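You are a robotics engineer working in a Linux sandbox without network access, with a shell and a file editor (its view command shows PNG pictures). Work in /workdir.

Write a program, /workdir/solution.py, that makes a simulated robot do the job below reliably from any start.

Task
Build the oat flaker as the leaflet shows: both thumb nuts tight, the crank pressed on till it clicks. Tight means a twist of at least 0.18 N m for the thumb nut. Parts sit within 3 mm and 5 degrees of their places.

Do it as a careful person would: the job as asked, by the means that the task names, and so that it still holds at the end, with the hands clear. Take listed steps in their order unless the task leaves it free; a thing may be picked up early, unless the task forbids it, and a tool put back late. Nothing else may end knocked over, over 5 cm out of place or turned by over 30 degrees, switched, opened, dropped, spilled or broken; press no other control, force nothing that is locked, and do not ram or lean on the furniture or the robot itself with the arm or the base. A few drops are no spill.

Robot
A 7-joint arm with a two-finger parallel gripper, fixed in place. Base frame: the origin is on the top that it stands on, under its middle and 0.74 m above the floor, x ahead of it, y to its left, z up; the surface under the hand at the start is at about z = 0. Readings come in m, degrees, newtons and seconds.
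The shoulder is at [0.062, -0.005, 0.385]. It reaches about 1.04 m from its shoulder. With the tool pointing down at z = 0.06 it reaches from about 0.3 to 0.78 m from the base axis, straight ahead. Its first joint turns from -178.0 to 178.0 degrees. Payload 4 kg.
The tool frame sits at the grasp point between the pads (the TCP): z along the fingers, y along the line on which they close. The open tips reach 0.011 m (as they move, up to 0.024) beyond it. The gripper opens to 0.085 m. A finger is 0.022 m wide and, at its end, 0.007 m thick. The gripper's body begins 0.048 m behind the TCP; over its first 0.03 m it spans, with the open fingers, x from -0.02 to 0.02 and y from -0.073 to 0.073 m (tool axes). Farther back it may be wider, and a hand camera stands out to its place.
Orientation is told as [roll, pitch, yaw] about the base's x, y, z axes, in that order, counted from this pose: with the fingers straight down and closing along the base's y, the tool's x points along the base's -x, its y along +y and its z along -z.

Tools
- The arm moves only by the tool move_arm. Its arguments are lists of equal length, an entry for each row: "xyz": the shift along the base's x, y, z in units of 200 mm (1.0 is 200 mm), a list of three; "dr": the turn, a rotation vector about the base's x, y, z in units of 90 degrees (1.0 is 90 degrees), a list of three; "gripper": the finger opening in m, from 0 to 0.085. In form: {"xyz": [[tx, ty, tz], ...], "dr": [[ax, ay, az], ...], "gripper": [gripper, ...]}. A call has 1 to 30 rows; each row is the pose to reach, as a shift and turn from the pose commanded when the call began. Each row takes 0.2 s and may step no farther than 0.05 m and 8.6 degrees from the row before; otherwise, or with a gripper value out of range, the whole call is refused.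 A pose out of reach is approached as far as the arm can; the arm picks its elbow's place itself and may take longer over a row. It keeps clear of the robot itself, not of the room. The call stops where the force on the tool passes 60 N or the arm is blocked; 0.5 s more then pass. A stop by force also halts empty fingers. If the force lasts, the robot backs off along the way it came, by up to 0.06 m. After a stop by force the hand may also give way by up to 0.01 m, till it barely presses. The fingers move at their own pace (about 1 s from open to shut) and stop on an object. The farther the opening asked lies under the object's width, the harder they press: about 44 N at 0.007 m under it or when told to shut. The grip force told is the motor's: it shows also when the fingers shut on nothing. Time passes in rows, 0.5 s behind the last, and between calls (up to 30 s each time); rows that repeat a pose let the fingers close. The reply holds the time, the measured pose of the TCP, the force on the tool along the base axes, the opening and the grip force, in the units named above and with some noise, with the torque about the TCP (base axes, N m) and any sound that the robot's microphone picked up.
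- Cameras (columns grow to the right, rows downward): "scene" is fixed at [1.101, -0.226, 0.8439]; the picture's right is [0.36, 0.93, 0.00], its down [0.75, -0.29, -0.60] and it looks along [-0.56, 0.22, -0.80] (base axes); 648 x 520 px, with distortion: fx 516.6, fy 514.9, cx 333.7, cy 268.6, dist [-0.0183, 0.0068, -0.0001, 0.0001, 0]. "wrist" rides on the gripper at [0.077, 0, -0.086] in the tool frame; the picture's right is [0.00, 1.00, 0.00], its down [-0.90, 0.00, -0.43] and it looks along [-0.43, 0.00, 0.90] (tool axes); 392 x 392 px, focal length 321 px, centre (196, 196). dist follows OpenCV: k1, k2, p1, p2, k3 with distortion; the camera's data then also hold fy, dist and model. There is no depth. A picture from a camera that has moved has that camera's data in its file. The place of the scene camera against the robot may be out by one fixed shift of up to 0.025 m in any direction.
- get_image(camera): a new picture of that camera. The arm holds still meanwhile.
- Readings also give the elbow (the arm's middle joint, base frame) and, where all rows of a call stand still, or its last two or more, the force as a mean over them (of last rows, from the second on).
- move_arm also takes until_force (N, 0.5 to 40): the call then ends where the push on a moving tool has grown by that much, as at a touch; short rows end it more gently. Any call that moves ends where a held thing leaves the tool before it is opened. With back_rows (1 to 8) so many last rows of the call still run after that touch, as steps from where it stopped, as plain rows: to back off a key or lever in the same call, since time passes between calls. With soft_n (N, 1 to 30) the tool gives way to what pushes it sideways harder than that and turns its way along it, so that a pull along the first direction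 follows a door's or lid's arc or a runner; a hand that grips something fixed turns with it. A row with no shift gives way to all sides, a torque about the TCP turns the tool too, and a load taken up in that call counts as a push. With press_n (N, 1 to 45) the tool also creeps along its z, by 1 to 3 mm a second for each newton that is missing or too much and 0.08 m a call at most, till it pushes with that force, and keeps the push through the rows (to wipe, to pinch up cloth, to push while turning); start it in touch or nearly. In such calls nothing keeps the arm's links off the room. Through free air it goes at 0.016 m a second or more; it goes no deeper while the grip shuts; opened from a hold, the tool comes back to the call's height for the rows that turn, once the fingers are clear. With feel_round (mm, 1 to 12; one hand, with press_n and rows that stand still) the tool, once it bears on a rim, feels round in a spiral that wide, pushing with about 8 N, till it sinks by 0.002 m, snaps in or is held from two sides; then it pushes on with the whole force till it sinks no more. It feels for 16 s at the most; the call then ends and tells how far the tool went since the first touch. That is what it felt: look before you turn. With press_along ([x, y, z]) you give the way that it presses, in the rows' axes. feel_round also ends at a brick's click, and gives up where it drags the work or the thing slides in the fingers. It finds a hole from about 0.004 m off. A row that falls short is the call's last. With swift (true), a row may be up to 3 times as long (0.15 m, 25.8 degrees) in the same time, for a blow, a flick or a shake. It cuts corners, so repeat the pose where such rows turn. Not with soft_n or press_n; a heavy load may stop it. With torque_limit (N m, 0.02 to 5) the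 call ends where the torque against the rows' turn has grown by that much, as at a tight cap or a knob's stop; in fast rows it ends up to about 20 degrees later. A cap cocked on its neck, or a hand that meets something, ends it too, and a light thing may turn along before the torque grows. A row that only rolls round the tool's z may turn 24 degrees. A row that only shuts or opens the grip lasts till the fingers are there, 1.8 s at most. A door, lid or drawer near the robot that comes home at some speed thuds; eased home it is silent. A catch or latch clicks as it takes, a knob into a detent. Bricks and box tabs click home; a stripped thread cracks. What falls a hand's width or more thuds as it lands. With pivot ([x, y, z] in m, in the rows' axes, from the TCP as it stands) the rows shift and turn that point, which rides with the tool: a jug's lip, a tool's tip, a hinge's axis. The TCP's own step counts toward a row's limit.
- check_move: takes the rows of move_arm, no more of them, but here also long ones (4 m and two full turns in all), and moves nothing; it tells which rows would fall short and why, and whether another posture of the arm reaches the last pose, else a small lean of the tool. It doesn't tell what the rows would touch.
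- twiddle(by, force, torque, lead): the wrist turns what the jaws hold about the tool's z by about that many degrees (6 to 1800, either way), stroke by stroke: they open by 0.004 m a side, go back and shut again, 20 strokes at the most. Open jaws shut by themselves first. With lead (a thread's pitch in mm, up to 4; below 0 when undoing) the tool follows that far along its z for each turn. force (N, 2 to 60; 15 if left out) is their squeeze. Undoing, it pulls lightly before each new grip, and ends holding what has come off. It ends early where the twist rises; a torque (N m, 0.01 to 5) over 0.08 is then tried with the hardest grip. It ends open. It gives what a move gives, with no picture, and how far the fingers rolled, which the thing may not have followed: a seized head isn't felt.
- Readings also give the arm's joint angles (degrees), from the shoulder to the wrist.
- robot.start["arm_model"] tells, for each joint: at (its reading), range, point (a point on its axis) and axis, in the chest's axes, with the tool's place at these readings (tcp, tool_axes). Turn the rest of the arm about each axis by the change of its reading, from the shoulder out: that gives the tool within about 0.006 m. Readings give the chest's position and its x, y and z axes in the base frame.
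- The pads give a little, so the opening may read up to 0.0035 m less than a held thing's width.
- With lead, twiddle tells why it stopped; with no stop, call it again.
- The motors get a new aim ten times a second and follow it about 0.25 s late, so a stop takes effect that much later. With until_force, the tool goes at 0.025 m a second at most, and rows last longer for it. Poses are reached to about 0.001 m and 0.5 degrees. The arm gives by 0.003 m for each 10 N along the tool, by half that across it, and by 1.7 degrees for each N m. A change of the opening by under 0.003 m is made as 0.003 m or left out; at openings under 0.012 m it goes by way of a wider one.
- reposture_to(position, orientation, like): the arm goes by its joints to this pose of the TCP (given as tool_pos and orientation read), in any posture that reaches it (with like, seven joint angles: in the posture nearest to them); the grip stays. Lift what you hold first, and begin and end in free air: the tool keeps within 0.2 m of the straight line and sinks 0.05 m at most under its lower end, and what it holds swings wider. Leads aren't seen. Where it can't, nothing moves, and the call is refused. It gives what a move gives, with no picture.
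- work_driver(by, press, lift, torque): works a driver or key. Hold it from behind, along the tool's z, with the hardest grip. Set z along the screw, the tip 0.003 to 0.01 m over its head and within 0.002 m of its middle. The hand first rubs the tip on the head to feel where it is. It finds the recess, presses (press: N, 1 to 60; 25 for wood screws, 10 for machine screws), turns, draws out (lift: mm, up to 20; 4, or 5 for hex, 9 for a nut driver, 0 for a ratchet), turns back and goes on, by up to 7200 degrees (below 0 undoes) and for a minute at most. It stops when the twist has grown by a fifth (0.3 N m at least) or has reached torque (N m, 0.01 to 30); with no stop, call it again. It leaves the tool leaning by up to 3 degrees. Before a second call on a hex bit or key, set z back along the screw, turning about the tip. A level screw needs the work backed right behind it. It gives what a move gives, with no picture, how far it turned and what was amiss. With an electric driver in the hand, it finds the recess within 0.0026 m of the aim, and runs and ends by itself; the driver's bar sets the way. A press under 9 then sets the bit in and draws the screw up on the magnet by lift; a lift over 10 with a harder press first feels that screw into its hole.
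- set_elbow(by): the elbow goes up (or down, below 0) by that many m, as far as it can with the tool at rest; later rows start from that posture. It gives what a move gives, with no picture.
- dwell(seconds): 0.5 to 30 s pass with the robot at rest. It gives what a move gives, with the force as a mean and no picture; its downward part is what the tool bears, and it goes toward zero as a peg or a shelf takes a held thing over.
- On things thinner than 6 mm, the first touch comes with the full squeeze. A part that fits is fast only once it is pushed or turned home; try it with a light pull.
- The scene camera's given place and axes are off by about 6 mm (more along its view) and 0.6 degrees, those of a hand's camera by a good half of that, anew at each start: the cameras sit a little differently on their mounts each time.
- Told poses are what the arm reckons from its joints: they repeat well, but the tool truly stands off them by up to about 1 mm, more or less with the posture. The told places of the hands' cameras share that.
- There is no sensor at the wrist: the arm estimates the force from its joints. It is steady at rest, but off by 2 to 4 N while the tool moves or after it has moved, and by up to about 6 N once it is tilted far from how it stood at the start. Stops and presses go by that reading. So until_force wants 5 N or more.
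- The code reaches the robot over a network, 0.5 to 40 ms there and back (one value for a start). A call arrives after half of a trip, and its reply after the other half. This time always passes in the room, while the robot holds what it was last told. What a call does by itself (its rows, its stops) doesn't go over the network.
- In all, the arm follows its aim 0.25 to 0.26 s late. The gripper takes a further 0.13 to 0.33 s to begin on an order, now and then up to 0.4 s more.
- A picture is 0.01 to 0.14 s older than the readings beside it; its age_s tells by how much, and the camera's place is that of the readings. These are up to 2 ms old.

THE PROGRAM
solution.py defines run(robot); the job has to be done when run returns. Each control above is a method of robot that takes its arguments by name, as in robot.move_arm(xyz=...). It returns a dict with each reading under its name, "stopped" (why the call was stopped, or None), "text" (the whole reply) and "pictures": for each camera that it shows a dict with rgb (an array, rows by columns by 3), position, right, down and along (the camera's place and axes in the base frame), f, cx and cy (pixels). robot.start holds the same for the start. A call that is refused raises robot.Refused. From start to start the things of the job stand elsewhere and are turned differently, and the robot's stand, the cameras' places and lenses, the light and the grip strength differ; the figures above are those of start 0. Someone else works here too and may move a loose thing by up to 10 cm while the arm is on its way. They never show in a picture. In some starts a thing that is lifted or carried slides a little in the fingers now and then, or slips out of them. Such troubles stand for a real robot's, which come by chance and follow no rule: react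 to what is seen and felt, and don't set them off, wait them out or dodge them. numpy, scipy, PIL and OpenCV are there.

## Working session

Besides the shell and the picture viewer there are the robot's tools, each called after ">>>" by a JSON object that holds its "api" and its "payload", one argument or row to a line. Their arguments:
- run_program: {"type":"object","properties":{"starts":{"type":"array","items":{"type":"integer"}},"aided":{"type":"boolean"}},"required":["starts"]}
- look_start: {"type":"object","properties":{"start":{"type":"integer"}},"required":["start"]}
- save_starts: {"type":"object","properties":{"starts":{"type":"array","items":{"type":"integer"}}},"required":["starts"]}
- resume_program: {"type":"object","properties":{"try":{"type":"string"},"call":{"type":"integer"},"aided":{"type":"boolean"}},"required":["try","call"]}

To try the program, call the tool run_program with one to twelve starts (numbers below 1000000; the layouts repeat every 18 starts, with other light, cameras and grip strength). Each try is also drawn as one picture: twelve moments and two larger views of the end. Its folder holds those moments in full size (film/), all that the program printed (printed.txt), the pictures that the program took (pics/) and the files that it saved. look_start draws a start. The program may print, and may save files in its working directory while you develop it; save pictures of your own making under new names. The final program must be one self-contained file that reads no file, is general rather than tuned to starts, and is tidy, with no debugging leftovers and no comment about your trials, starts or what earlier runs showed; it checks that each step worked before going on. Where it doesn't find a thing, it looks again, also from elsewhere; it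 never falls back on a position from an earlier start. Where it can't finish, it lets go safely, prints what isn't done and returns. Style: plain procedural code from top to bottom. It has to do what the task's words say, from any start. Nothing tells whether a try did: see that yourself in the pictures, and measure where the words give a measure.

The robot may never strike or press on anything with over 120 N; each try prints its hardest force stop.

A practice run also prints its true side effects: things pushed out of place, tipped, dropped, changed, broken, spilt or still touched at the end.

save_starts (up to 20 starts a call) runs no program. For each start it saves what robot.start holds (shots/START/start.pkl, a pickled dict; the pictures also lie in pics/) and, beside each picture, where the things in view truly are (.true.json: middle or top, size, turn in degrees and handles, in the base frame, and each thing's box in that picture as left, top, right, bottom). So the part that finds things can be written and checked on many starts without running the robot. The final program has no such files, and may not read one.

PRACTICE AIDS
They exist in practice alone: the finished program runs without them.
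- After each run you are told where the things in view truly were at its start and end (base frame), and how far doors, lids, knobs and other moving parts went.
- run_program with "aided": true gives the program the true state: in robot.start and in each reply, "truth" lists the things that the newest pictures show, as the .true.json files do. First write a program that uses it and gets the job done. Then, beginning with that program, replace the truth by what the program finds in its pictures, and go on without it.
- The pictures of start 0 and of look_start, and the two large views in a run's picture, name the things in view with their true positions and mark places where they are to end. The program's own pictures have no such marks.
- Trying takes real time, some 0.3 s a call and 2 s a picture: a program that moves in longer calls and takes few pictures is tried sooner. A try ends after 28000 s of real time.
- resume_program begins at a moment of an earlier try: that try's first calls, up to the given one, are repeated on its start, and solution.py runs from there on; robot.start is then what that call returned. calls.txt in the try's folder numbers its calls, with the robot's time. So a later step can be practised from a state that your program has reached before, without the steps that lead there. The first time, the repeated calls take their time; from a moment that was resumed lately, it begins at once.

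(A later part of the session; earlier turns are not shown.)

```bash
cd /workdir && cat src/10_geometry.py src/20_parts.py src/30_arm.py
```

```text
"""Builds the oat flaker as its leaflet shows.

Every part is described by a few convex solids. These serve to fit the part's outline
in the wrist camera's pictures, and to plan grips and paths that touch nothing else.
A pose is a 4 x 4 matrix; lengths are in metres unless they are marked as mm.
"""
import functools
import itertools

import cv2
import numpy as np
from scipy.spatial.transform import Rotation

MM = 0.001
X, Y, Z = np.eye(3)


# ---------------------------------------------------------------- poses

def unit(v):
    v = np.asarray(v, float)
    return v / np.maximum(np.linalg.norm(v, axis=-1, keepdims=True), 1e-12)


def pose(position=(0, 0, 0), rotation=None):
    T = np.eye(4)
    T[:3, 3] = position
    if rotation is not None:
        T[:3, :3] = rotation
    return T


def spin(axis, degrees):
    return Rotation.from_rotvec(unit(axis) * degrees, degrees=True).as_matrix()


def turn(axis, degrees):
    return pose(rotation=spin(axis, degrees))


def shifted(T, shift):
    return pose(shift) @ T


def inverse(T):
    return pose(-T[:3, 3] @ T[:3, :3], T[:3, :3].T)


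def apply(T, points):
    return np.asarray(points) @ T[:3, :3].T + T[:3, 3]


def difference(A, B):
    """The turn (rotation vector, radians) and the shift that lead from pose B to pose A."""
    return np.r_[Rotation.from_matrix(A[:3, :3] @ B[:3, :3].T).as_rotvec(), A[:3, 3] - B[:3, 3]]


def nudged(T, step):
    return pose(T[:3, 3] + step[3:], Rotation.from_rotvec(step[:3]).as_matrix() @ T[:3, :3])


def gap(A, B):
    """Distance and angle (degrees) between two poses."""
    d = difference(A, B)
    return np.linalg.norm(d[3:]), np.degrees(np.linalg.norm(d[:3]))


def angle(a, b):
    return np.degrees(np.arccos(np.clip(unit(a) @ unit(b), -1, 1)))


def aligning(a, b):
    """The smallest rotation that takes direction a to direction b."""
    axis = np.cross(a, b)
    if np.linalg.norm(axis) < 1e-9:
        axis = np.cross(a, X if abs(unit(a)[0]) < 0.9 else Y)
    return spin(axis, angle(a, b))


def heading(degrees):
    return spin(Z, degrees) @ X


# ---------------------------------------------------------------- solids and models

COLOURS = ["wood", "brass", "green", "red", "white", "steel", "black", "board"]


def solid(ring_a, ring_b, colour="black"):
    """A convex solid between two rings of corners (mm): its faces and its edges."""
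    a, b = np.array(ring_a) * MM, np.array(ring_b) * MM
    n = len(a)
    corners = np.vstack([a, b])
    cap = np.cross(a[1] - a[0], a[2] - a[1])
    normals = unit(np.vstack([np.cross(np.roll(a, -1, 0) - a, b - a), cap, cap]))
    anchors = np.vstack([a, a[0], b[0]])
    normals *= np.sign(((anchors - corners.mean(0)) * normals).sum(1))[:, None]
    edges = []
    for i in range(n):
        j = (i + 1) % n
        edges += [(a[i], a[j], normals[i], normals[n]), (b[i], b[j], normals[i], normals[n + 1]),
                  (a[j], b[j], normals[i], normals[j])]
    return {"corners": corners, "normals": normals, "offsets": (normals * anchors).sum(1),
            "edges": edges, "colour": COLOURS.index(colour)}


def box(xs, ys, zs, colour="black"):
    ring = [(xs[0], ys[0]), (xs[1], ys[0]), (xs[1], ys[1]), (xs[0], ys[1])]
    return solid([(x, y, zs[0]) for x, y in ring], [(x, y, zs[1]) for x, y in ring], colour)


def circle(centre, axis, radius, sides=24):
    a = np.arange(sides)[:, None] * 2 * np.pi / sides
    u = unit(np.cross(axis, X if abs(axis[0]) < 0.9 else Y))
    return np.asarray(centre) + radius * 1.005 * (np.cos(a) * u + np.sin(a) * np.cross(axis, u))


def cone(origin, axis, span, radii, colour="black", sides=24):
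    radii = np.broadcast_to(radii, 2)
    return solid(*[circle(origin + axis * s, axis, r, sides) for s, r in zip(span, radii)], colour)


def rounded(xs, ys, z, radius):
    """The corners of a level rectangle with rounded corners."""
    centres = [(xs[1] - radius, ys[1] - radius), (xs[0] + radius, ys[1] - radius),
               (xs[0] + radius, ys[0] + radius), (xs[1] - radius, ys[0] + radius)]
    return np.array([(x, y, z) + radius * heading(90 * k + a)
                     for k, (x, y) in enumerate(centres) for a in (0, 22.5, 45, 67.5, 90)])


def distance(shape, points):
    """How far points in a model's own frame lie outside it (below zero: inside)."""
    depth = points @ shape["normals"].T - shape["offsets"]
    return np.maximum.reduceat(depth, shape["starts"], axis=1).min(1)


def model(solids, rims=(), spacing=2.0 * MM):
    """Joins solids and the rims of their holes (ring, face normal); samples all true edges."""
    corners = np.vstack([s["corners"] for s in solids])
    middle = (corners.min(0) + corners.max(0)) / 2
    shape = {"solids": solids, "corners": corners, "middle": middle,
             "radius": np.linalg.norm(corners - middle, axis=1).max(),
             "normals": np.vstack([s["normals"] for s in solids]),
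             "offsets": np.concatenate([s["offsets"] for s in solids]),
             "starts": np.cumsum([0] + [len(s["normals"]) for s in solids[:-1]])}
    edges = [e + (s["colour"],) for s in solids for e in s["edges"]]
    for ring, normal in rims:
        edges += [(a * MM, b * MM, normal, normal, 0) for a, b in zip(ring, np.roll(ring, -1, 0))]
    rows = []
    for a, b, first, second, colour in edges:
        count = max(1, round(np.linalg.norm(b - a) / spacing + 0.01))
        along = (np.arange(count)[:, None] + 0.5) / count
        rows.append(np.c_[a + along * (b - a), np.tile(np.r_[unit(b - a), first, second, colour], (count, 1))])
    point, tangent, first, second, colour = np.split(np.vstack(rows), [3, 6, 9, 12], axis=1)
    bend = (first * second).sum(1)
    rim, sharp = bend > 0.9999, bend < 0.85

    def inside(a, b):
        return distance(shape, point + 0.2 * MM * (a * first + b * second)) < 0

    beside = inside(1, -1).astype(int) + inside(-1, 1)
    seam = sharp & ((beside == 2) | ((beside == 1) & ~inside(1, 1)))
    keep = rim | ~(seam | (distance(shape, point) < -0.1 * MM))
    shape.update(point=point[keep], tangent=tangent[keep], first=first[keep], second=second[keep],
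                 crease=(sharp | rim)[keep], rim=rim[keep], colour=colour[keep, 0])
    return shape


def joined(shape, other, T):
    """A model with another one fixed to it at a pose."""
    R, normals = T[:3, :3].T, other["normals"] @ T[:3, :3].T
    added = {"normals": normals, "offsets": other["offsets"] + normals @ T[:3, 3],
             "starts": other["starts"] + len(shape["normals"])}
    added.update({key: apply(T, other[key]) for key in ("corners", "point", "skin")})
    added.update({key: other[key] @ R for key in ("tangent", "first", "second")})
    added.update({key: other[key] for key in ("crease", "rim", "colour")})
    whole = {key: np.concatenate([shape[key], added[key]]) for key in added}
    points, areas, colours = other["patches"]
    whole["patches"] = [np.concatenate(both) for both in zip(shape["patches"], (apply(T, points), areas @ R, colours))]
    whole["solids"] = shape["solids"] + [{"corners": apply(T, s["corners"])} for s in other["solids"]]
    whole["middle"] = (whole["corners"].min(0) + whole["corners"].max(0)) / 2
    whole["radius"] = np.linalg.norm(whole["corners"] - whole["middle"], axis=1).max()
    return whole


def patches(shape, count=150):
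    """Equal patches of a model's outer faces: their middles, area vectors and colours."""
    rows = []
    for s in shape["solids"]:
        a, b = np.split(s["corners"], 2)
        for i in range(len(a)):
            j = (i + 1) % len(a)
            for corners, face in (((a[i], a[j], b[i]), i), ((b[i], b[j], a[j]), i),
                                  ((a[i], a[j], a.mean(0)), -2), ((b[i], b[j], b.mean(0)), -1)):
                rows.append(np.r_[np.ravel(corners), s["normals"][face], s["colour"]])
    rows = np.array(rows)
    rows = rows[np.lexsort(np.round(rows[:, 9:12], 1).T)]
    area = np.cumsum(np.linalg.norm(np.cross(rows[:, 3:6] - rows[:, :3], rows[:, 6:9] - rows[:, :3]), axis=1)) / 2
    rows = rows[np.searchsorted(area, (np.arange(count) + 0.5) / count * area[-1])]
    u, v = ((np.arange(count)[:, None] + 0.5) * (0.7548777, 0.5698403) % 1).T[..., None]
    u, v = np.where(u + v > 1, 1 - u, u), np.where(u + v > 1, 1 - v, v)
    points = rows[:, :3] * (1 - u - v) + rows[:, 3:6] * u + rows[:, 6:9] * v
    outer = distance(shape, points + 0.3 * MM * rows[:, 9:12]) > 0
    return points[outer], rows[outer, 9:12] * area[-1] / count, rows[outer, 12].astype(int)


def blocked(shape, points, eye, swell):
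    """Which of the points a model, swollen by so much, hides from the eye (all in its frame)."""
    hidden = np.zeros(len(points), bool)
    rays = unit(points - eye)
    towards = shape["middle"] - eye
    near = np.flatnonzero(towards @ towards - (rays @ towards) ** 2 < (shape["radius"] + abs(swell)) ** 2)
    if len(near):
        slope = (eye - points[near]) @ shape["normals"].T
        slope[np.abs(slope) < 1e-12] = 1e-12
        t = (shape["offsets"] + swell - points[near] @ shape["normals"].T) / slope
        enter = np.maximum.reduceat(np.where(slope < 0, t, 0), shape["starts"], axis=1)
        leave = np.minimum.reduceat(np.where(slope > 0, t, 1), shape["starts"], axis=1)
        hidden[near] = (np.maximum(enter, 0) < np.minimum(leave, 1)).any(1)
    return hidden


# ---------------------------------------------------------------- the parts (mm)

ORIGIN = np.zeros(3)
BOARD_TOP = 14 * MM


def holes(axis, height, places):
    """The rims, on both faces, of upright holes at (place along the axis, radius)."""
    return [(circle(axis * at + Z * z, Z, r), Z * side) for at, r in places for z, side in ((0, -1), (height, 1))]


def frame_model():
    solids = [box((-70, 70), (-60, 60), (0, 15.3), "black"), box((-31.2, 31.2), (38.2, 50), (15.3, 60.4), "wood")]
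    for side in (-1, 1):
        solids.append(box(sorted((side * 31.2, side * 52.8)), (-49.8, 49.8), (15.3, 71.2), "wood"))
        for y, radius, top in ((-36, 2.9, 101.8), (0, 3.9, 124), (36, 2.9, 101.8)):
            foot = np.array([side * 42, y, 0])
            solids += [cone(foot, Z, (71.2, top - 1), radius, "steel", 16),
                       cone(foot, Z, (top - 1, top), (radius, radius - 1), "steel", 16)]
    return model(solids, spacing=3 * MM)


def scoop_model():
    xs, ys = (-29, 29), (-42.8, 42.8)
    return model([solid(rounded(xs, ys, 0, 4), rounded(xs, ys, 36, 4), "green"),
                  cone(Z * 20, -Y, (42.8, 52), 3.8, "wood"), cone(Z * 20, -Y, (52, 59.7), 7.9, "wood")],
                 [(rounded((-26.6, 26.6), (-40.4, 40.4), 36, 2), Z)])


def bearing_model():
    blocks = [box((-8, 8), ys, (12.5, 21), "white") for ys in ((-48, -20), (-11, 11), (20, 48))]
    return model([box((-8, 8), (-48, 48), (0, 12.5), "white")] + blocks,
                 holes(Y, 21, ((-36, 3.5), (0, 4.5), (36, 3.5))))


def roller_model(colour, end):
    return model([cone(ORIGIN, X, (-32, 32), 15, colour), cone(ORIGIN, X, (-51.7, -32), 3.9, "steel", 16),
                  cone(ORIGIN, X, (32, end), 3.9, "steel", 16)])


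def lathe_model(colour, sections, rims=()):
    return model([cone(ORIGIN, Z, span, radii, colour, 36) for span, radii in sections],
                 [(circle(Z * z, Z, r, 36), Z * side) for z, r, side in rims])


MODELS = {
    "frame": frame_model(),
    "scoop": scoop_model(),
    "bearing": bearing_model(),
    "idle roller": roller_model("steel", 51.7),
    "drive roller": roller_model("brass", 77.5),
    "keeper": model([box((-8, 8), (-48, 48), (0, 12), "black")], holes(Y, 12, ((-36, 3.5), (0, 4.5), (36, 3.5)))),
    "bridge": model([box((-56, 56), (-24, 24), (0, 8), "wood")], holes(X, 8, ((-42, 4.6), (0, 15.7), (42, 4.6)))),
    "nut": lathe_model("brass", (((0, 4), 8), ((4, 13.8), 12.7)), ((0, 4.6, -1), (13.8, 4.6, 1))),
    "hopper": lathe_model("green", (((0, 7), 14.7), ((7, 21), 20.5), ((21, 42.5), (20.5, 29)), ((42.5, 66), 29)),
                          ((66, 25.9, 1),)),
    "lid": lathe_model("wood", (((0, 6), 25), ((6, 11), 29.3), ((11, 19), 8.1), ((19, 31), 10.8))),
    "crank": model([cone(ORIGIN, X, (0, 22.2), 10, "steel"), box((16.7, 20.7), (-5.9, 5.9), (-52, 0), "steel")]
                   + [cone(-Z * 50, X, span, radii, "red") for span, radii in
                      (((20.7, 22.6), (7.8, 9.65)), ((22.6, 50.8), 9.65), ((50.8, 52.7), (9.65, 7.8)))],
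                   [(circle(ORIGIN, X, 4.4), -X)]),
    "board": model([solid(*[rounded((-430, 430), (-120, 120), z, 20) for z in (0, 14)], "board")], spacing=10 * MM),
    "leaflet": model([solid(*[[(x, 0, 0), (x, 134, 265), (x, 140, 265), (x, 193, 0)] for x in (-210, 210)], "white")],
                     spacing=10 * MM),
    "table": model([box((-2000, 2000), (-2000, 2000), (-300, 0))], spacing=1),
    "stand": model([box((-115, 115), (-135, 220), (0, 103)), cone(X * 60, Z, (103, 440), 55, sides=12),
                    cone(np.array([-75, 160, 0]), Z, (103, 900), 50, sides=12)], spacing=1),
    "rest": model([box((-45, 45), (-18, 18), (0, 8))], spacing=1),
    "cradle": model([box((-12, 12), (-18, 18), (0, 4))], spacing=1),
    "unknown": model([box((-520, 520), (-420, 420), (0, 275))], spacing=1),
}
ROUND = ("nut", "hopper", "lid")
KINDS = {name: name.rstrip(" 12") for name in (
    "frame", "scoop", "hopper", "crank", "drive roller", "bridge", "lid", "nut 1", "nut 2", "keeper 1", "keeper 2",
    "bearing 1", "bearing 2", "idle roller")}

FLOOR = ("table", "board")
WORLD = {}


def put(name, kind, T):
    WORLD[name] = {"kind": kind, "T": T}


def shape_of(name):
    return MODELS[WORLD[name]["kind"]]


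def middle_of(name):
    return apply(WORLD[name]["T"], shape_of(name)["middle"])


def surface(solids, spacing):
    """Points spread over the faces of solids."""
    def between(a, b):
        count = int(np.ceil(np.linalg.norm(b - a, axis=-1).max() / spacing)) + 1
        return np.linspace(a, b, count)

    points = []
    for s in solids:
        a, b = np.split(s["corners"], 2)
        for i in range(len(a)):
            j = (i + 1) % len(a)
            edge = between(np.array([a[i], b[i]]), np.array([a[j], b[j]]))
            points.append(between(edge[:, 0], edge[:, 1]).reshape(-1, 3))
            points += [between(edge[:, k], ring.mean(0) + 0 * edge[:, k]).reshape(-1, 3) for k, ring in enumerate((a, b))]
    points = np.vstack(points)
    _, first = np.unique(np.round(points / spacing), axis=0, return_index=True)
    return np.vstack([points[first]] + [s["corners"] for s in solids if len(s["corners"]) <= 16])


def clearance(points, skip=(), limit=0.03):
    """The least distance of the points from the known things, up to the limit."""
    points = points.reshape(-1, 3)
    low, high = points.min(0) - limit, points.max(0) + limit
    least = limit
    for name, thing in WORLD.items():
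        if name in skip:
            continue
        shape = MODELS[thing["kind"]]
        corners = apply(thing["T"], shape["corners"])
        a, b = corners.min(0), corners.max(0)
        if (a > high).any() or (b < low).any():
            continue
        near = points[((points > a - least) & (points < b + least)).all(1)]
        if len(near):
            least = min(least, distance(shape, apply(inverse(thing["T"]), near)).min())
        if least < 0:
            break
    return least


# ---------------------------------------------------------------- the hand (mm, tool frame)

HAND_SHAPES = {}


def tip_reach(opening):
    """How far the finger tips stand out beyond the tool's centre."""
    return np.sqrt(0.0571 ** 2 - (opening / 2 - 0.005) ** 2) - 0.0323


def hand_shape(opening):
    """The hand at an opening: its fingers as a model, and fine and coarse points on all of it."""
    key = round(opening / MM)
    if key not in HAND_SHAPES:
        half, tip = key / 2, tip_reach(key * MM) / MM
        pads, links = [], []
        for side in (-1, 1):
            pads += [box((-11, 11), sorted((side * half, side * (half + 7.5))), (tip - 37.5, tip)),
                     box((-8, 8), sorted((side * (half + 7.5), side * (half + 13.5))), (tip - 37.5, tip - 6))]
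            outline = np.float32([(half + 1, tip - 38), (half + 14, tip - 36), (half + 32, tip - 42),
                                  (63 + 0.2 * half, -62 - 0.6 * half), (60, -98), (8, -98)])
            outline = cv2.convexHull(outline)[:, 0].astype(float)
            links.append(solid(*[[(x, side * y, z) for y, z in outline] for x in (-19.5, 19.5)]))
        palm = [(-22, -48), (22, -48), (43, -80), (43, -100), (-43, -100), (-43, -80)]
        links.append(solid(*[[(x, y, z) for y, z in palm] for x in (-19.5, 19.5)]))
        body = [cone(ORIGIN, Z, (-280, -95), 40, sides=16), box((-57, -30), (-15, 15), (-124, -83)),
                box((35, 99), (-16, 16), (-125, -80)), box((35, 81), (-48, 48), (-170, -134))]
        HAND_SHAPES[key] = {
            "model": model(pads + links, spacing=1), "whole": model(pads + links + body, spacing=1),
            "fine": np.vstack([surface(pads, 3 * MM), surface(links, 6 * MM), surface(body, 12 * MM)]),
            "coarse": np.vstack([surface(pads, 9 * MM), surface(links + body, 18 * MM)])}
    return HAND_SHAPES[key]


for part_shape in MODELS.values():
    part_shape["patches"] = patches(part_shape, 150 if part_shape["radius"] < 0.08 else 400)
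    if part_shape["radius"] < 0.15:
        part_shape["skin"] = surface(part_shape["solids"], 5 * MM)
scoop_skin = MODELS["scoop"]["skin"]
MODELS["scoop"]["skin"] = scoop_skin[(np.abs(scoop_skin[:, :2]) > (0.026, 0.04)).any(1) | (scoop_skin[:, 2] < MM)]
BARE_FRAME = MODELS["frame"]


# ---------------------------------------------------------------- the arm

STATE = {}
TOOL_DOWN = np.diag([-1.0, 1.0, -1.0])
JOINT_MARGIN = np.radians([8, 6, 8, 3, 8, 6, 14])


def forward(q):
    """Tool poses, joint points and joint axes for rows of joint angles."""
    arm = STATE["arm"]
    R, t = np.tile(np.eye(3), (len(q), 1, 1)), np.zeros((len(q), 3))
    points, axes = [], []
    for j in range(7):
        points.append(R @ arm["point"][j] + t)
        axes.append(R @ arm["axis"][j])
        R = R @ Rotation.from_rotvec((q[:, j] - arm["at"][j])[:, None] * arm["axis"][j]).as_matrix()
        t = points[-1] - R @ arm["point"][j]
    T = np.tile(np.eye(4), (len(q), 1, 1))
    T[:, :3, :3], T[:, :3, 3] = R @ arm["tool"][:3, :3], R @ arm["tool"][:3, 3] + t
    return T, np.stack(points, 1), np.stack(axes, 1)


def rough_postures(tools):
    """Joint angles, with the elbow up, that come close to the tool poses."""
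    home, points, _ = (a[0] for a in forward(np.zeros((1, 7))))
    upper, fore = points[3, 2] - points[1, 2], points[5, 2] - points[3, 2]
    wrist = tools[:, :3, 3] - (home[2, 3] - points[5, 2]) * tools[:, :3, 2] - points[1] * (1, 0, 1)
    out = np.hypot(wrist[:, 0], wrist[:, 1])
    bend = np.arccos(np.clip(((wrist ** 2).sum(1) - upper ** 2 - fore ** 2) / (2 * upper * fore), -0.99, 0.995))
    q = np.zeros((len(tools), 7))
    q[:, 0], q[:, 3] = np.arctan2(wrist[:, 1], wrist[:, 0]), bend
    q[:, 1] = np.arctan2(out, wrist[:, 2]) - np.arctan2(fore * np.sin(bend), upper + fore * np.cos(bend))
    forearm = Rotation.from_euler("ZY", np.c_[q[:, 0], q[:, 1] + bend]).as_matrix()
    M = forearm.transpose(0, 2, 1) @ tools[:, :3, :3] @ home[:3, :3].T
    ahead, aside = M[:, 0, 2], M[:, 1, 2]
    side = np.where(ahead < -0.25 * np.abs(aside), -1, 1)
    q[:, 4] = -np.where(np.abs(aside) < 0.2, np.arctan(ahead * aside / (ahead ** 2 + 0.05)),
                        np.arctan2(side * aside, side * ahead))
    q[:, 5] = np.arctan2(ahead * np.cos(q[:, 4]) - aside * np.sin(q[:, 4]), M[:, 2, 2])
    rest = Rotation.from_euler("ZY", np.c_[-q[:, 4], q[:, 5]]).as_matrix().transpose(0, 2, 1) @ M
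    q[:, 6] = -np.arctan2(rest[:, 1, 0], rest[:, 0, 0])
    return q


def postures(tools, like=None):
    """Joint angles for tool poses, near to given ones if any, and whether each lies well within the arm's range."""
    tools = np.reshape(tools, (-1, 4, 4))
    q = rough_postures(tools) if like is None else np.tile(like, (len(tools), 1))
    for _ in range(5 if like is None else 8):
        T, points, axes = forward(q)
        error = np.c_[tools[:, :3, 3] - T[:, :3, 3],
                      0.3 * Rotation.from_matrix(tools[:, :3, :3] @ T[:, :3, :3].transpose(0, 2, 1)).as_rotvec()]
        J = np.concatenate([np.cross(axes, T[:, None, :3, 3] - points), 0.3 * axes], 2)
        step = (J @ np.linalg.solve(J.transpose(0, 2, 1) @ J + 1e-5 * np.eye(6), error[..., None]))[..., 0]
        q += step / np.maximum(1, np.abs(step).max(1, keepdims=True) / 0.3)
    low, high = STATE["arm"]["range"].T
    ok = (np.linalg.norm(error, axis=1) < 1.5 * MM) & ((q > low + JOINT_MARGIN) & (q < high - JOINT_MARGIN)).all(1)
    return q, ok & (np.abs(q[:, 2]) < 0.7) & (q[:, 3] > 0.28)


def connect(robot):
    start, arm = robot.start, robot.start["arm_model"]
    chest = pose(start["chest position"], np.array(start["chest axes"]).T)
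    STATE.clear()
    STATE["arm"] = {"at": np.radians(arm["at"]), "range": np.radians(arm["range"]),
                    "point": apply(chest, arm["point"]), "axis": unit(np.array(arm["axis"]) @ chest[:3, :3].T),
                    "tool": chest @ pose(arm["tcp"], Rotation.from_matrix(np.array(arm["tool_axes"]).T).as_matrix())}
    STATE.update(robot=robot, opening=0.085, held=None, seated={}, lost={}, failed=[], clicked=False, shoved=0)
    note(start)
    MODELS["frame"] = BARE_FRAME
    WORLD.clear()
    put("table", "table", pose())
    put("stand", "stand", pose())


def tool():
    reply = STATE["reply"]
    return pose(reply["tool_pos"], Rotation.from_euler("xyz", reply["orientation"], degrees=True).as_matrix() @ TOOL_DOWN)


def joints():
    return np.radians(STATE["reply"]["joint angles"])


def width():
    return STATE["reply"]["width"]


def force():
    return np.array(STATE["reply"].get("mean force", STATE["reply"]["contact_force"]))


def note(reply, told=None):
    """Keeps a reply, and the pose from which the next rows count; False if the call was stopped."""
    STATE["reply"] = reply
    STATE["clicked"] |= any(word in str(reply.get("heard")) for word in ("snap", "click"))
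    followed = told is not None and not reply.get("stopped")
    if followed:
        off, turned = gap(told, tool())
        followed = off < 1.2 * MM + 0.3 * MM * max(0, np.linalg.norm(force()) - 3) and turned < 1
    STATE["aim"] = told if followed else tool()
    return not reply.get("stopped")


def move(goal, opening=None, step=0.03, rest=0, **options):
    """Moves the tool along a straight line; False if the move was stopped or fell short."""
    if opening is not None:
        STATE["opening"] = float(np.clip(opening, 0, 0.085))
    while True:
        start = STATE["aim"]
        way = difference(goal, start)
        count = max(1, int(np.ceil(max(np.linalg.norm(way[3:]) / step, np.degrees(np.linalg.norm(way[:3])) / 7))))
        shares = np.arange(1, min(count, 30 - rest) + 1) / count
        rows = np.r_[shares, [shares[-1]] * rest][:, None] * way
        reply = STATE["robot"].move_arm(xyz=(rows[:, 3:] / 0.2).tolist(), dr=(np.degrees(rows[:, :3]) / 90).tolist(),
                                        gripper=[STATE["opening"]] * len(rows), **options)
        end = nudged(start, rows[-1])
        if not note(reply, None if "press_n" in options else end) or gap(end, tool())[0] > 0.015:
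            return False
        if shares[-1] == 1:
            return True


def fingers(opening):
    return move(STATE["aim"], opening)


def settle(goal):
    """Moves through free air, and corrects once if the reading stays off the goal."""
    if not move(goal):
        return False
    off, turned = gap(goal, tool())
    if off < 0.6 * MM and turned < 0.35:
        return True
    STATE["aim"] = tool()
    return move(goal)


def carried(tools, opening, detail="coarse"):
    """Points on the hand, and on what it holds, at each of the tool poses."""
    points = hand_shape(opening)[detail]
    if STATE["held"]:
        points = np.vstack([points, apply(STATE["held"]["grip"], MODELS[STATE["held"]["kind"]]["skin"])])
    tools = np.reshape(tools, (-1, 4, 4))
    return points @ tools[:, :3, :3].transpose(0, 2, 1) + tools[:, None, :3, 3]


def links_clear(q):
    """Whether the forearm and the wrist keep off the things on the table."""
    points = forward(np.atleast_2d(q))[1]
    bones = np.linspace(points[:, 3], points[:, 5], 7)
    return clearance(bones, ("stand",), 0.07) > 0.06 and clearance(points[:, 5], (), 0.07) > 0.06


def line(a, b, step=0.012):
    way = difference(b, a)
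    count = int(np.ceil(max(np.linalg.norm(way[3:]), 0.15 * np.linalg.norm(way[:3])) / step)) + 1
    return np.array([nudged(a, s * way) for s in np.linspace(0, 1, max(count, 2))])


def line_reachable(tools, q):
    """Whether the arm can follow the tool poses from a posture at the first of them."""
    q, ok = postures(tools, q)
    return ok.all() and links_clear(q)


def leg(start, q, goal, opening):
    """A free way between two poses: straight, or by the joints. None if there is none."""
    q_goal, ok = postures(goal)
    if not ok[0]:
        return None
    margin = min(0.014, min(clearance(carried(T, opening), limit=0.016) for T in (start, goal)) - 1.5 * MM)
    if np.abs(q_goal[0] - q).max() < 0.7 and np.abs(q_goal - postures(goal, q)[0]).max() < 0.25:
        tools = line(start, goal)
        if line_reachable(tools, q) and clearance(carried(tools, opening), limit=0.015) > margin:
            return {"goal": goal, "q": q_goal[0], "straight": True}
    path = np.linspace(q, q_goal[0], int(np.abs(q_goal[0] - q).max() / 0.04) + 3)
    tools = forward(path)[0]
    sag = min(start[2, 3], goal[2, 3]) - tools[:, 2, 3].min()
    swing = np.linalg.norm(tools[:, None, :3, 3] - np.linspace(start, goal, 30)[:, :3, 3], axis=2).min(1).max()
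    if sag < 0.04 and swing < 0.18 and links_clear(path) and clearance(carried(tools, opening), limit=0.02) > max(margin, 0.012):
        return {"goal": goal, "q": q_goal[0], "straight": False}
    return None


def route(goal, opening):
    """Legs that lead to the goal, over the things between if need be. None if there is no way."""
    start = tool()
    detours = [(rise, back) for rise in (0, 0.03, 0.06, 0.1, 0.15, 0.2, 0.27) for back in (0, 0.06)]

    @functools.cache
    def leaving(rise, back):
        if not rise + back:
            return start, joints(), []
        way = leg(start, joints(), shifted(start, rise * Z - back * start[:3, 2]), opening)
        return way and (way["goal"], way["q"], [way])

    @functools.cache
    def arriving(rise, back):
        T = shifted(goal, rise * Z - back * goal[:3, 2])
        q, ok = postures(T)
        ways = [leg(T, q[0], goal, opening)] if rise + back else []
        return (T, q[0], ways) if ok[0] and None not in ways else None

    pairs = sorted(itertools.product(detours, repeat=2),
                   key=lambda pair: np.sum(pair) + 0.04 * np.count_nonzero(np.sum(pair, 1)) + 0.1 * np.sum(pair, 0)[1])
    for arch, (first, last) in itertools.product((0, 0.12, 0.25), pairs):
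        if not (leaving(*first) and arriving(*last)):
            continue
        (here, q, legs), (there, q_there, closing) = leaving(*first), arriving(*last)
        if arch:
            top = leg(here, q, shifted(forward((q + q_there)[None] / 2)[0][0], arch * Z), opening)
            if top is None:
                continue
            here, q, legs = top["goal"], top["q"], legs + [top]
        across = leg(here, q, there, opening)
        if across:
            return legs + [across] + closing
    return None


def travel(goal, opening=None):
    """Takes the hand through free air to a pose; False if there is no way or it was stopped."""
    robot = STATE["robot"]
    if opening is not None and abs(opening - STATE["opening"]) > MM:
        if clearance(carried(tool(), opening)) < 4 * MM:
            move(tool() @ pose(-0.04 * Z))
        fingers(opening)
    legs = route(goal, width())
    if legs is None:
        return False
    for part in legs:
        T = part["goal"]
        if part["straight"]:
            arrived = move(T)
        else:
            try:
                angles = Rotation.from_matrix(T[:3, :3] @ TOOL_DOWN).as_euler("xyz", degrees=True)
                arrived = note(robot.reposture_to(position=T[:3, 3].tolist(), orientation=angles.tolist(),
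                                                  like=np.degrees(part["q"]).tolist()))
            except robot.Refused:
                arrived = False
        if not arrived or gap(T, tool())[0] > 4 * MM:
            return False
    return True
```

```bash
cd /workdir && cat src/40_camera.py src/50_fit.py
```

```text
# ---------------------------------------------------------------- pictures

def camera_pose(picture):
    axes = np.c_[picture["right"], picture["down"], picture["along"]]
    return pose(picture["position"], Rotation.from_matrix(axes).as_matrix())


def view_of(picture):
    rgb = cv2.GaussianBlur(picture["rgb"].astype(np.float32), (0, 0), 0.6)
    return {"told": camera_pose(picture), "rgb": rgb, "f": picture["f"],
            "centre": np.array([picture["cx"], picture["cy"]]) - 0.5, "size": np.array(rgb.shape[1::-1])}


def ramp(value, zero, one):
    return np.clip((value - zero) / (one - zero), 0, 1)


def board_places(view):
    """Where on the board's plane each pixel's ray ends, in the board's own frame."""
    eye = inverse(WORLD["board"]["T"]) @ eye_of(view)
    uv = np.stack(np.meshgrid(*map(np.arange, view["size"])), -1)
    rays = np.dstack([(uv - view["centre"]) / view["f"], np.ones(uv.shape[:2])]) @ eye[:3, :3].T
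    return eye[:2, 3] + rays[..., :2] * (eye[2, 3] - BOARD_TOP) / np.maximum(-rays[..., 2:], 0.05)


def board_tones(view, tones):
    """The board's own colour round each pixel of a view: it tells the light that falls there."""
    grid = np.mgrid[-0.4:0.4:81j, -0.1:0.1:21j, BOARD_TOP:BOARD_TOP:1j].reshape(3, -1).T
    grid = apply(WORLD["board"]["T"], grid)
    uv = pixels(view, grid)
    found = sample(tones, uv[None])[0]
    tint = found[:, :2] - found[:, 1:]
    good = in_picture(view, uv) & ~covered(view, grid, ("board",))
    known = STATE.setdefault("board tones", [])
    usual = np.median(known or (found[good] if good.any() else tones.reshape(-1, 3)), axis=0)
    good &= np.abs(tint - (usual[:2] - usual[1:])).max(1) < 0.13
    if good.sum() < 15:
        return usual
    known.append(np.median(found[good], axis=0))
    good &= found[:, 1] > known[-1][1] - 0.7
    cells = np.pad(np.where(good[:, None], found, np.nan).reshape(81, 21, 3), ((5, 5), (5, 5), (0, 0)), constant_values=np.nan)
    windows = np.lib.stride_tricks.sliding_window_view(cells, (11, 11), (0, 1)).reshape(81, 21, 3, -1)
    local = np.nanmedian(np.concatenate([windows, np.tile(known[-1][:, None], (81, 21, 1, 12))], axis=3), axis=3)
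    return sample(local.astype(np.float32), np.clip((board_places(view) + (0.4, 0.1)) / 0.01, 0, (80, 20))[..., ::-1])


def sort_colours(view):
    """How well each pixel suits each colour, judged against the board's blue; one map below the other."""
    tones = np.log(view["rgb"] + 10)
    red, light, blue = (tones - board_tones(view, tones)).transpose(2, 0, 1)
    orange, yellow, warm = red - light, light - blue, red - blue
    green = ramp(yellow - orange, 0.07, 0.2) * ramp(orange, 0.16, 0.08)
    woody = ramp(orange - 0.1 * yellow, 0.28, 0.34)
    grey = ramp(warm, 0.44, 0.34) * (1 - green)
    glare = ramp(view["rgb"][..., 0], 232, 246) * ramp(warm, 0.27, 0.35)
    ripple = cv2.morphologyEx(np.float32(light), cv2.MORPH_GRADIENT, np.ones((3, 3)))
    fluted = ramp(cv2.medianBlur(cv2.erode(cv2.blur(ripple, (3, 3)), np.ones((5, 5))), 5), 0.035, 0.07)
    maps = {"wood": woody * ramp(orange, 0.85, 0.7),
            "brass": (1 - woody) * ramp(orange, 0.1, 0.2)
            * np.maximum(glare, ramp(warm, 0.33, 0.43) * ramp(light + warm, 0.42, 0.68)),
            "green": green,
            "red": ramp(orange, 0.68, 0.9),
            "white": grey * ramp(warm, 0.1, 0.19) * ramp(light, -0.6, -0.25),
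            "steel": grey * ramp(warm + 0.1 * np.clip(light, 0, 0.3) + 0.06 * fluted, 0.035, 0.095) * ramp(light, -0.9, -0.5),
            "black": ramp(warm, 0.52, 0.38) * (1 - green) * ramp(light - 2 * np.clip(warm, -0.05, 0.1), -0.55, -0.85),
            "board": ramp(warm, 0.16, 0.06) * (1 - green) * ramp(light, -1.2, -0.8)}
    view["colours"] = np.vstack([maps[name] for name in COLOURS]).astype(np.float32)
    view["on board"] = np.float32((np.abs(board_places(view)) < (0.422, 0.114)).all(-1))


def snap():
    """A wrist picture, with where the tool stood for it."""
    view = view_of(STATE["robot"].get_image(camera="wrist")["pictures"]["wrist"])
    view.update(tool=view["told"] @ inverse(STATE["told mount"]), opening=width(), holding=())
    if STATE["held"]:
        view["holding"] = ((MODELS[STATE["held"]["kind"]], view["tool"] @ STATE["held"]["grip"]),)
    sort_colours(view)
    return view


def eye_of(view):
    return view["tool"] @ STATE["mount"] if "tool" in view else view["told"]


def project(view, points):
    """Pixels of points that are given in the camera's frame."""
    return points[..., :2] / np.maximum(points[..., 2:], 1e-3) * view["f"] + view["centre"]


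def pixels(view, points):
    return project(view, apply(inverse(eye_of(view)), points))


def sample(image, uv, method=cv2.INTER_LINEAR):
    uv = np.clip(uv, -1e4, 1e4).astype(np.float32)
    return cv2.remap(image, uv[..., 0], uv[..., 1], method)


def in_picture(view, uv, border=3):
    return ((uv > border) & (uv < view["size"] - 1 - border)).all(-1)


def board_in_scene(view):
    """The board's rough pose: the rectangle that is bluest against its surroundings, seen from above."""
    cell = 0.005
    xs = np.arange(-1.1, 1.1, cell)
    grid = np.stack(list(np.meshgrid(xs, xs)) + [np.full((len(xs), len(xs)), BOARD_TOP)], -1)
    uv = pixels(view, grid)
    rgb = sample(view["rgb"], uv) + 8
    seen = in_picture(view, uv).astype(np.float32)
    blue = np.clip(np.log(rgb[..., 2] / rgb[..., 0]), -0.5, 0.25) * seen
    best = (-np.inf, None)
    for yaw in range(0, 180, 2):
        warp = cv2.getRotationMatrix2D((len(xs) / 2, len(xs) / 2), yaw, 1)
        sums = [[cv2.boxFilter(cv2.warpAffine(a, warp, a.shape), -1, size, normalize=False, borderType=cv2.BORDER_CONSTANT)
                 for size in ((173, 49), (187, 63))] for a in (blue, seen)]
        (inner, outer), (inner_seen, outer_seen) = sums
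        score = (inner / (inner_seen + 800) - (outer - inner) / (outer_seen - inner_seen + 300)) * np.sqrt(inner_seen + 1)
        row, column = np.unravel_index(score.argmax(), score.shape)
        if score[row, column] > best[0]:
            at = cv2.invertAffineTransform(warp) @ (column, row, 1) * cell + xs[0]
            best = (score[row, column], pose((*at, 0), spin(Z, yaw)))
    return best[1]


def hidden(points, eye, skip=()):
    """Which of the points the known things hide from an eye."""
    result = np.zeros(len(points), bool)
    for name, thing in WORLD.items():
        if name not in skip and thing["kind"] not in ("table", "rest", "cradle", "unknown"):
            back = inverse(thing["T"])
            swell = -0.7 * MM if thing["kind"] == "board" else 0.4 * MM
            result |= blocked(MODELS[thing["kind"]], apply(back, points), apply(back, eye), swell)
    return result


def viewpoints(target, reach, slant, apart=(), skip=(), size=0.02):
    """Tool poses from which the camera sees a target at a distance and slant, the handiest first.

    Directions within 35 degrees of those in `apart` count as less good."""
    leans = [np.eye(3)] + [spin(heading(a), tilt) for tilt in (15, 28, 42) for a in range(0, 360, 45)]
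    turns = np.array([lean @ spin(Z, yaw) @ TOOL_DOWN for lean in leans for yaw in range(0, 360, 20)])
    ray = STATE["mount"][:3, :3] @ unit([0, -0.1, 1])
    tools = np.tile(np.eye(4), (len(turns), 1, 1))
    tools[:, :3, :3] = turns
    tools[:, :3, 3] = target - turns @ (STATE["mount"][:3, 3] + reach * ray)
    rays = turns @ ray
    q, ok = postures(tools)
    cost = (np.abs(np.degrees(np.arccos(-rays[:, 2])) - slant) / 15) ** 2 + 0.7 * np.abs(q - joints()).max(1)
    for other in apart:
        cost += 4 * np.maximum(0, 1 - np.degrees(np.arccos(np.clip(rays @ unit(other), -1, 1))) / 35)
    spots = target + size * np.array([ORIGIN, X, -X, Y, -Y])
    found = []
    for i in np.flatnonzero(ok)[np.argsort(cost[ok])]:
        if len(found) >= 3 and cost[i] > sorted(c for c, _ in found)[2]:
            break
        if clearance(carried(tools[i], width()), limit=0.02) > 0.015 and links_clear(q[i]):
            found.append((cost[i] + 8 * hidden(spots, apply(tools[i], STATE["mount"][:3, 3]), skip).mean(), i))
    return [tools[i] for _, i in sorted(found)[:3]]


def look(target, reach, slant, earlier=(), skip=(), size=0.02):
    """A picture of a target, from another side than the earlier views. None if no place serves."""
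    apart = [target - eye_of(view)[:3, 3] for view in earlier]
    for scale in (1, 1.25, 1.6):
        for T in viewpoints(target, reach * scale, slant, apart, skip, size):
            if travel(T):
                return snap()
    return None


# ---------------------------------------------------------------- fitting outlines

EDGE_LOSS = 0.1  # pixels by which blur draws a contour in


def covered(view, points, skip=()):
    """Which points are out of sight behind the known things, the fingers or what they hold."""
    eye = eye_of(view)[:3, 3]
    result = hidden(points, eye, skip)
    for shape, T in ((hand_shape(view["opening"])["model"], view["tool"]),) + view["holding"]:
        if id(shape) not in skip:
            result |= blocked(shape, apply(inverse(T), points), apply(inverse(T), eye), 1.2 * MM)
    return result


def outline(shape, T, view, skip):
    """The indices of a model's edge samples that a view shows, and which lie on its contour."""
    eye = apply(inverse(T), eye_of(view)[:3, 3])
    first, second = [((eye - shape["point"]) * shape[side]).sum(1) > 0 for side in ("first", "second")]
    index = np.flatnonzero(np.where(shape["crease"], first | second, first != second))
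    index = index[in_picture(view, pixels(view, apply(T, shape["point"][index])), 5)]
    index = index[~blocked(shape, shape["point"][index], eye, -0.3 * MM)]
    index = index[~covered(view, apply(T, shape["point"][index]), skip)]
    return index, ((first != second) | shape["rim"])[index]


def edge_offsets(shape, T, view, seen, reach):
    """How far (pixels) the picture's edges lie off a model's, with weights and derivatives.

    The derivatives are by the thing's pose and by the camera's mount."""
    index, contour = seen
    eye = eye_of(view)
    points = apply(inverse(eye) @ T, shape["point"][index])
    uv = project(view, points)
    if reach > 2:
        reach = round(reach * np.clip(0.33 / points[:, 2].mean(), 1, 2))
    along = project(view, apply(inverse(eye) @ T, shape["point"][index] + MM * shape["tangent"][index])) - uv
    length = np.linalg.norm(along, axis=1) * points[:, 2] / (view["f"] * MM)
    along = unit(along)
    across = np.c_[-along[:, 1], along[:, 0]]
    outward = shape["point"][index] + MM * (shape["first"][index] + shape["second"][index])
    across[((project(view, apply(inverse(eye) @ T, outward)) - uv) * across).sum(1) < 0] *= -1
    steps = np.arange(-2 * reach - 1, 2 * reach + 1.1, 0.5)
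    rows = uv[:, None] + steps[:, None] * across[:, None]
    profile = sum(sample(view["rgb"], rows + k * along[:, None], cv2.INTER_CUBIC) for k in (-1, 0, 1)).clip(0) / 3 + 10
    usual = profile.mean(1, keepdims=True)
    profile = 16 * np.sqrt(profile) if reach > 1.5 else 5.7 * np.sqrt(usual) * (profile / usual) ** 1.4
    slope = np.linalg.norm(profile[:, 2:] - profile[:, :-2], axis=2)
    left, middle, right = slope[:, :-2], slope[:, 1:-1], slope[:, 2:]
    peaks = (middle > left) * (middle >= right) * middle * np.exp(-0.5 * (steps[2:-2] / reach) ** 2)
    suits = np.ones_like(peaks)
    if reach > 1.5:
        rows = np.clip(rows[:, 2:-2], 3, view["size"] - 4) + shape["colour"][index, None, None] * (0, view["size"][1])
        inner, outer = [sample(view["colours"], rows + side * across[:, None]) for side in (-2.5, 2.5)]
        suits = 0.1 + np.clip(inner - outer, 0, 0.9) * (contour & ~shape["rim"][index])[:, None]
    best = np.arange(len(index)), (peaks * suits).argmax(1)
    bend = np.minimum(left[best] - 2 * middle[best] + right[best], -1e-6)
    offset = steps[2:-2][best[1]] + np.clip(0.25 * (left[best] - right[best]) / bend, -0.5, 0.5)
    offset += EDGE_LOSS * (contour & ~shape["rim"][index])
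    worth = np.where(contour, 1, 0.3) * np.minimum(length, 1)
    strength = (peaks[best] > 0) * middle[best] ** 2 / (middle[best] ** 2 + 10 ** 2)
    weight = worth * strength * suits[best] / (1 + (offset / (0.6 * reach)) ** 2) ** 2
    local = np.c_[across, -(across * points[:, :2]).sum(1) / points[:, 2]] * view["f"] / points[:, 2:]
    world = local @ eye[:3, :3].T
    return {"offset": offset, "weight": weight, "total": worth.sum(),
            "met": worth @ (ramp(np.abs(offset), 1.5, 0.6) * ramp(middle[best], 2, 7) * (peaks[best] > 0)),
            "by pose": np.c_[np.cross(shape["point"][index] @ T[:3, :3].T, world), world],
            "by mount": -np.c_[np.cross(points, local), local]}


def trust(turns, shifts, axes=np.eye(3), lever=ORIGIN):
    """The weight of a guess that is good to so many degrees about, and mm along, the given axes.

    The shifts are those of the point at `lever` from the thing's origin."""
    spread = np.r_[np.radians(np.broadcast_to(turns, 3)), np.broadcast_to(shifts, 3) * MM]
    both = np.kron(np.eye(2), axes)
    both[:3, 3:] = np.cross(np.eye(3), lever) @ axes
    return both @ np.diag(spread ** -2.0) @ both.T


def adjust(things, views, reaches, calibrate=False):
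    """Moves things (kind, T, prior, skip), and the camera's mount if asked, until the edges agree.

    Each view may stand a little off its told place. Notes the share of each contour that was met."""
    slack = np.zeros((len(views), 3))
    guesses = [thing["T"] for thing in things]
    first = 6 + slack.size
    for count, reach in enumerate(reaches):
        H = np.diag(np.r_[np.zeros(6), np.full(slack.size, (0.6 * MM) ** -2), np.zeros(6 * len(things))])
        H[:6, :6] = trust(1, 5) if calibrate else trust(1e-5, 1e-5)
        b = -H.diagonal() * np.r_[np.zeros(6), slack.ravel(), np.zeros(6 * len(things))]
        for k, thing in enumerate(things):
            shape, own = MODELS[thing["kind"]], slice(first + 6 * k, first + 6 * k + 6)
            H[own, own], b[own] = thing["prior"], thing["prior"] @ difference(guesses[k], thing["T"])
            if count % 3 == 0:
                thing["seen"] = [outline(shape, thing["T"], view, thing["skip"]) for view in views]
            met = total = 0
            for j, (view, seen) in enumerate(zip(views, thing["seen"])):
                if len(seen[0]):
                    e = edge_offsets(shape, shifted(thing["T"], slack[j]), view, seen, reach)
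                    J = np.c_[e["by mount"], e["by pose"][:, 3:], e["by pose"]]
                    columns = np.r_[0:6, 6 + 3 * j:9 + 3 * j, own]
                    H[np.ix_(columns, columns)] += (J.T * e["weight"]) @ J
                    b[columns] += (J.T * e["weight"]) @ e["offset"]
                    met, total = met + e["met"], total + e["total"]
            thing["met"] = met / (total + 3)
        step = np.linalg.solve(H, b)
        slack += step[6:first].reshape(-1, 3)
        if calibrate:
            STATE["mount"] = STATE["mount"] @ nudged(pose(), step[:6])
        for thing, own in zip(things, step[first:].reshape(-1, 6)):
            thing["T"] = nudged(thing["T"], own)


def colouring(kind, T, views, skip):
    """How far the faces of a model that the views show have its main colour, from 0 to 1."""
    shape = MODELS[kind]
    main = shape["patches"][2] == COLOURS.index(MAIN_COLOUR.get(kind, "board" if kind == "board" else "white"))
    points, areas, colours = [rows[main] for rows in shape["patches"]]
    good = total = 0
    for view in views:
        eye = apply(inverse(T), eye_of(view)[:3, 3])
        uv = pixels(view, apply(T, points))
        size = (unit(eye - points) * unit(areas)).sum(1).clip(0) * in_picture(view, uv)
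        size *= ~blocked(shape, points, eye, -0.3 * MM) & ~covered(view, apply(T, points), skip)
        good += size @ sample(view["colours"], (uv + colours[:, None] * (0, view["size"][1]))[None])[0]
        total += size.sum()
    return good / (total + 1)


def fit(kind, T, views, skip=(), prior=trust(10, 10), reaches=(6, 4, 3, 2, 2, 1.5, 1.5, 1, 1)):
    """Fits a model to the views: its pose, and how well edges and colours agree, from 0 to 1."""
    thing = {"kind": kind, "T": T, "prior": prior, "skip": skip}
    adjust([thing], views, reaches)
    return thing["T"], thing["met"] * min(1, 0.2 + 2 * colouring(kind, thing["T"], views, skip))


def calibrate(views, names):
    """Finds how the camera truly sits on the hand, together with the poses of the named things."""
    things = [dict(WORLD[name], prior=LEVEL if name == "board" else trust(5, 8), skip=(name,)) for name in names]
    adjust(things, views, (8, 6, 5, 4, 3, 2, 2, 1.5, 1.5, 1.5, 1, 1, 1), calibrate=True)
    for name, thing in zip(names, things):
        WORLD[name]["T"] = thing["T"]
```

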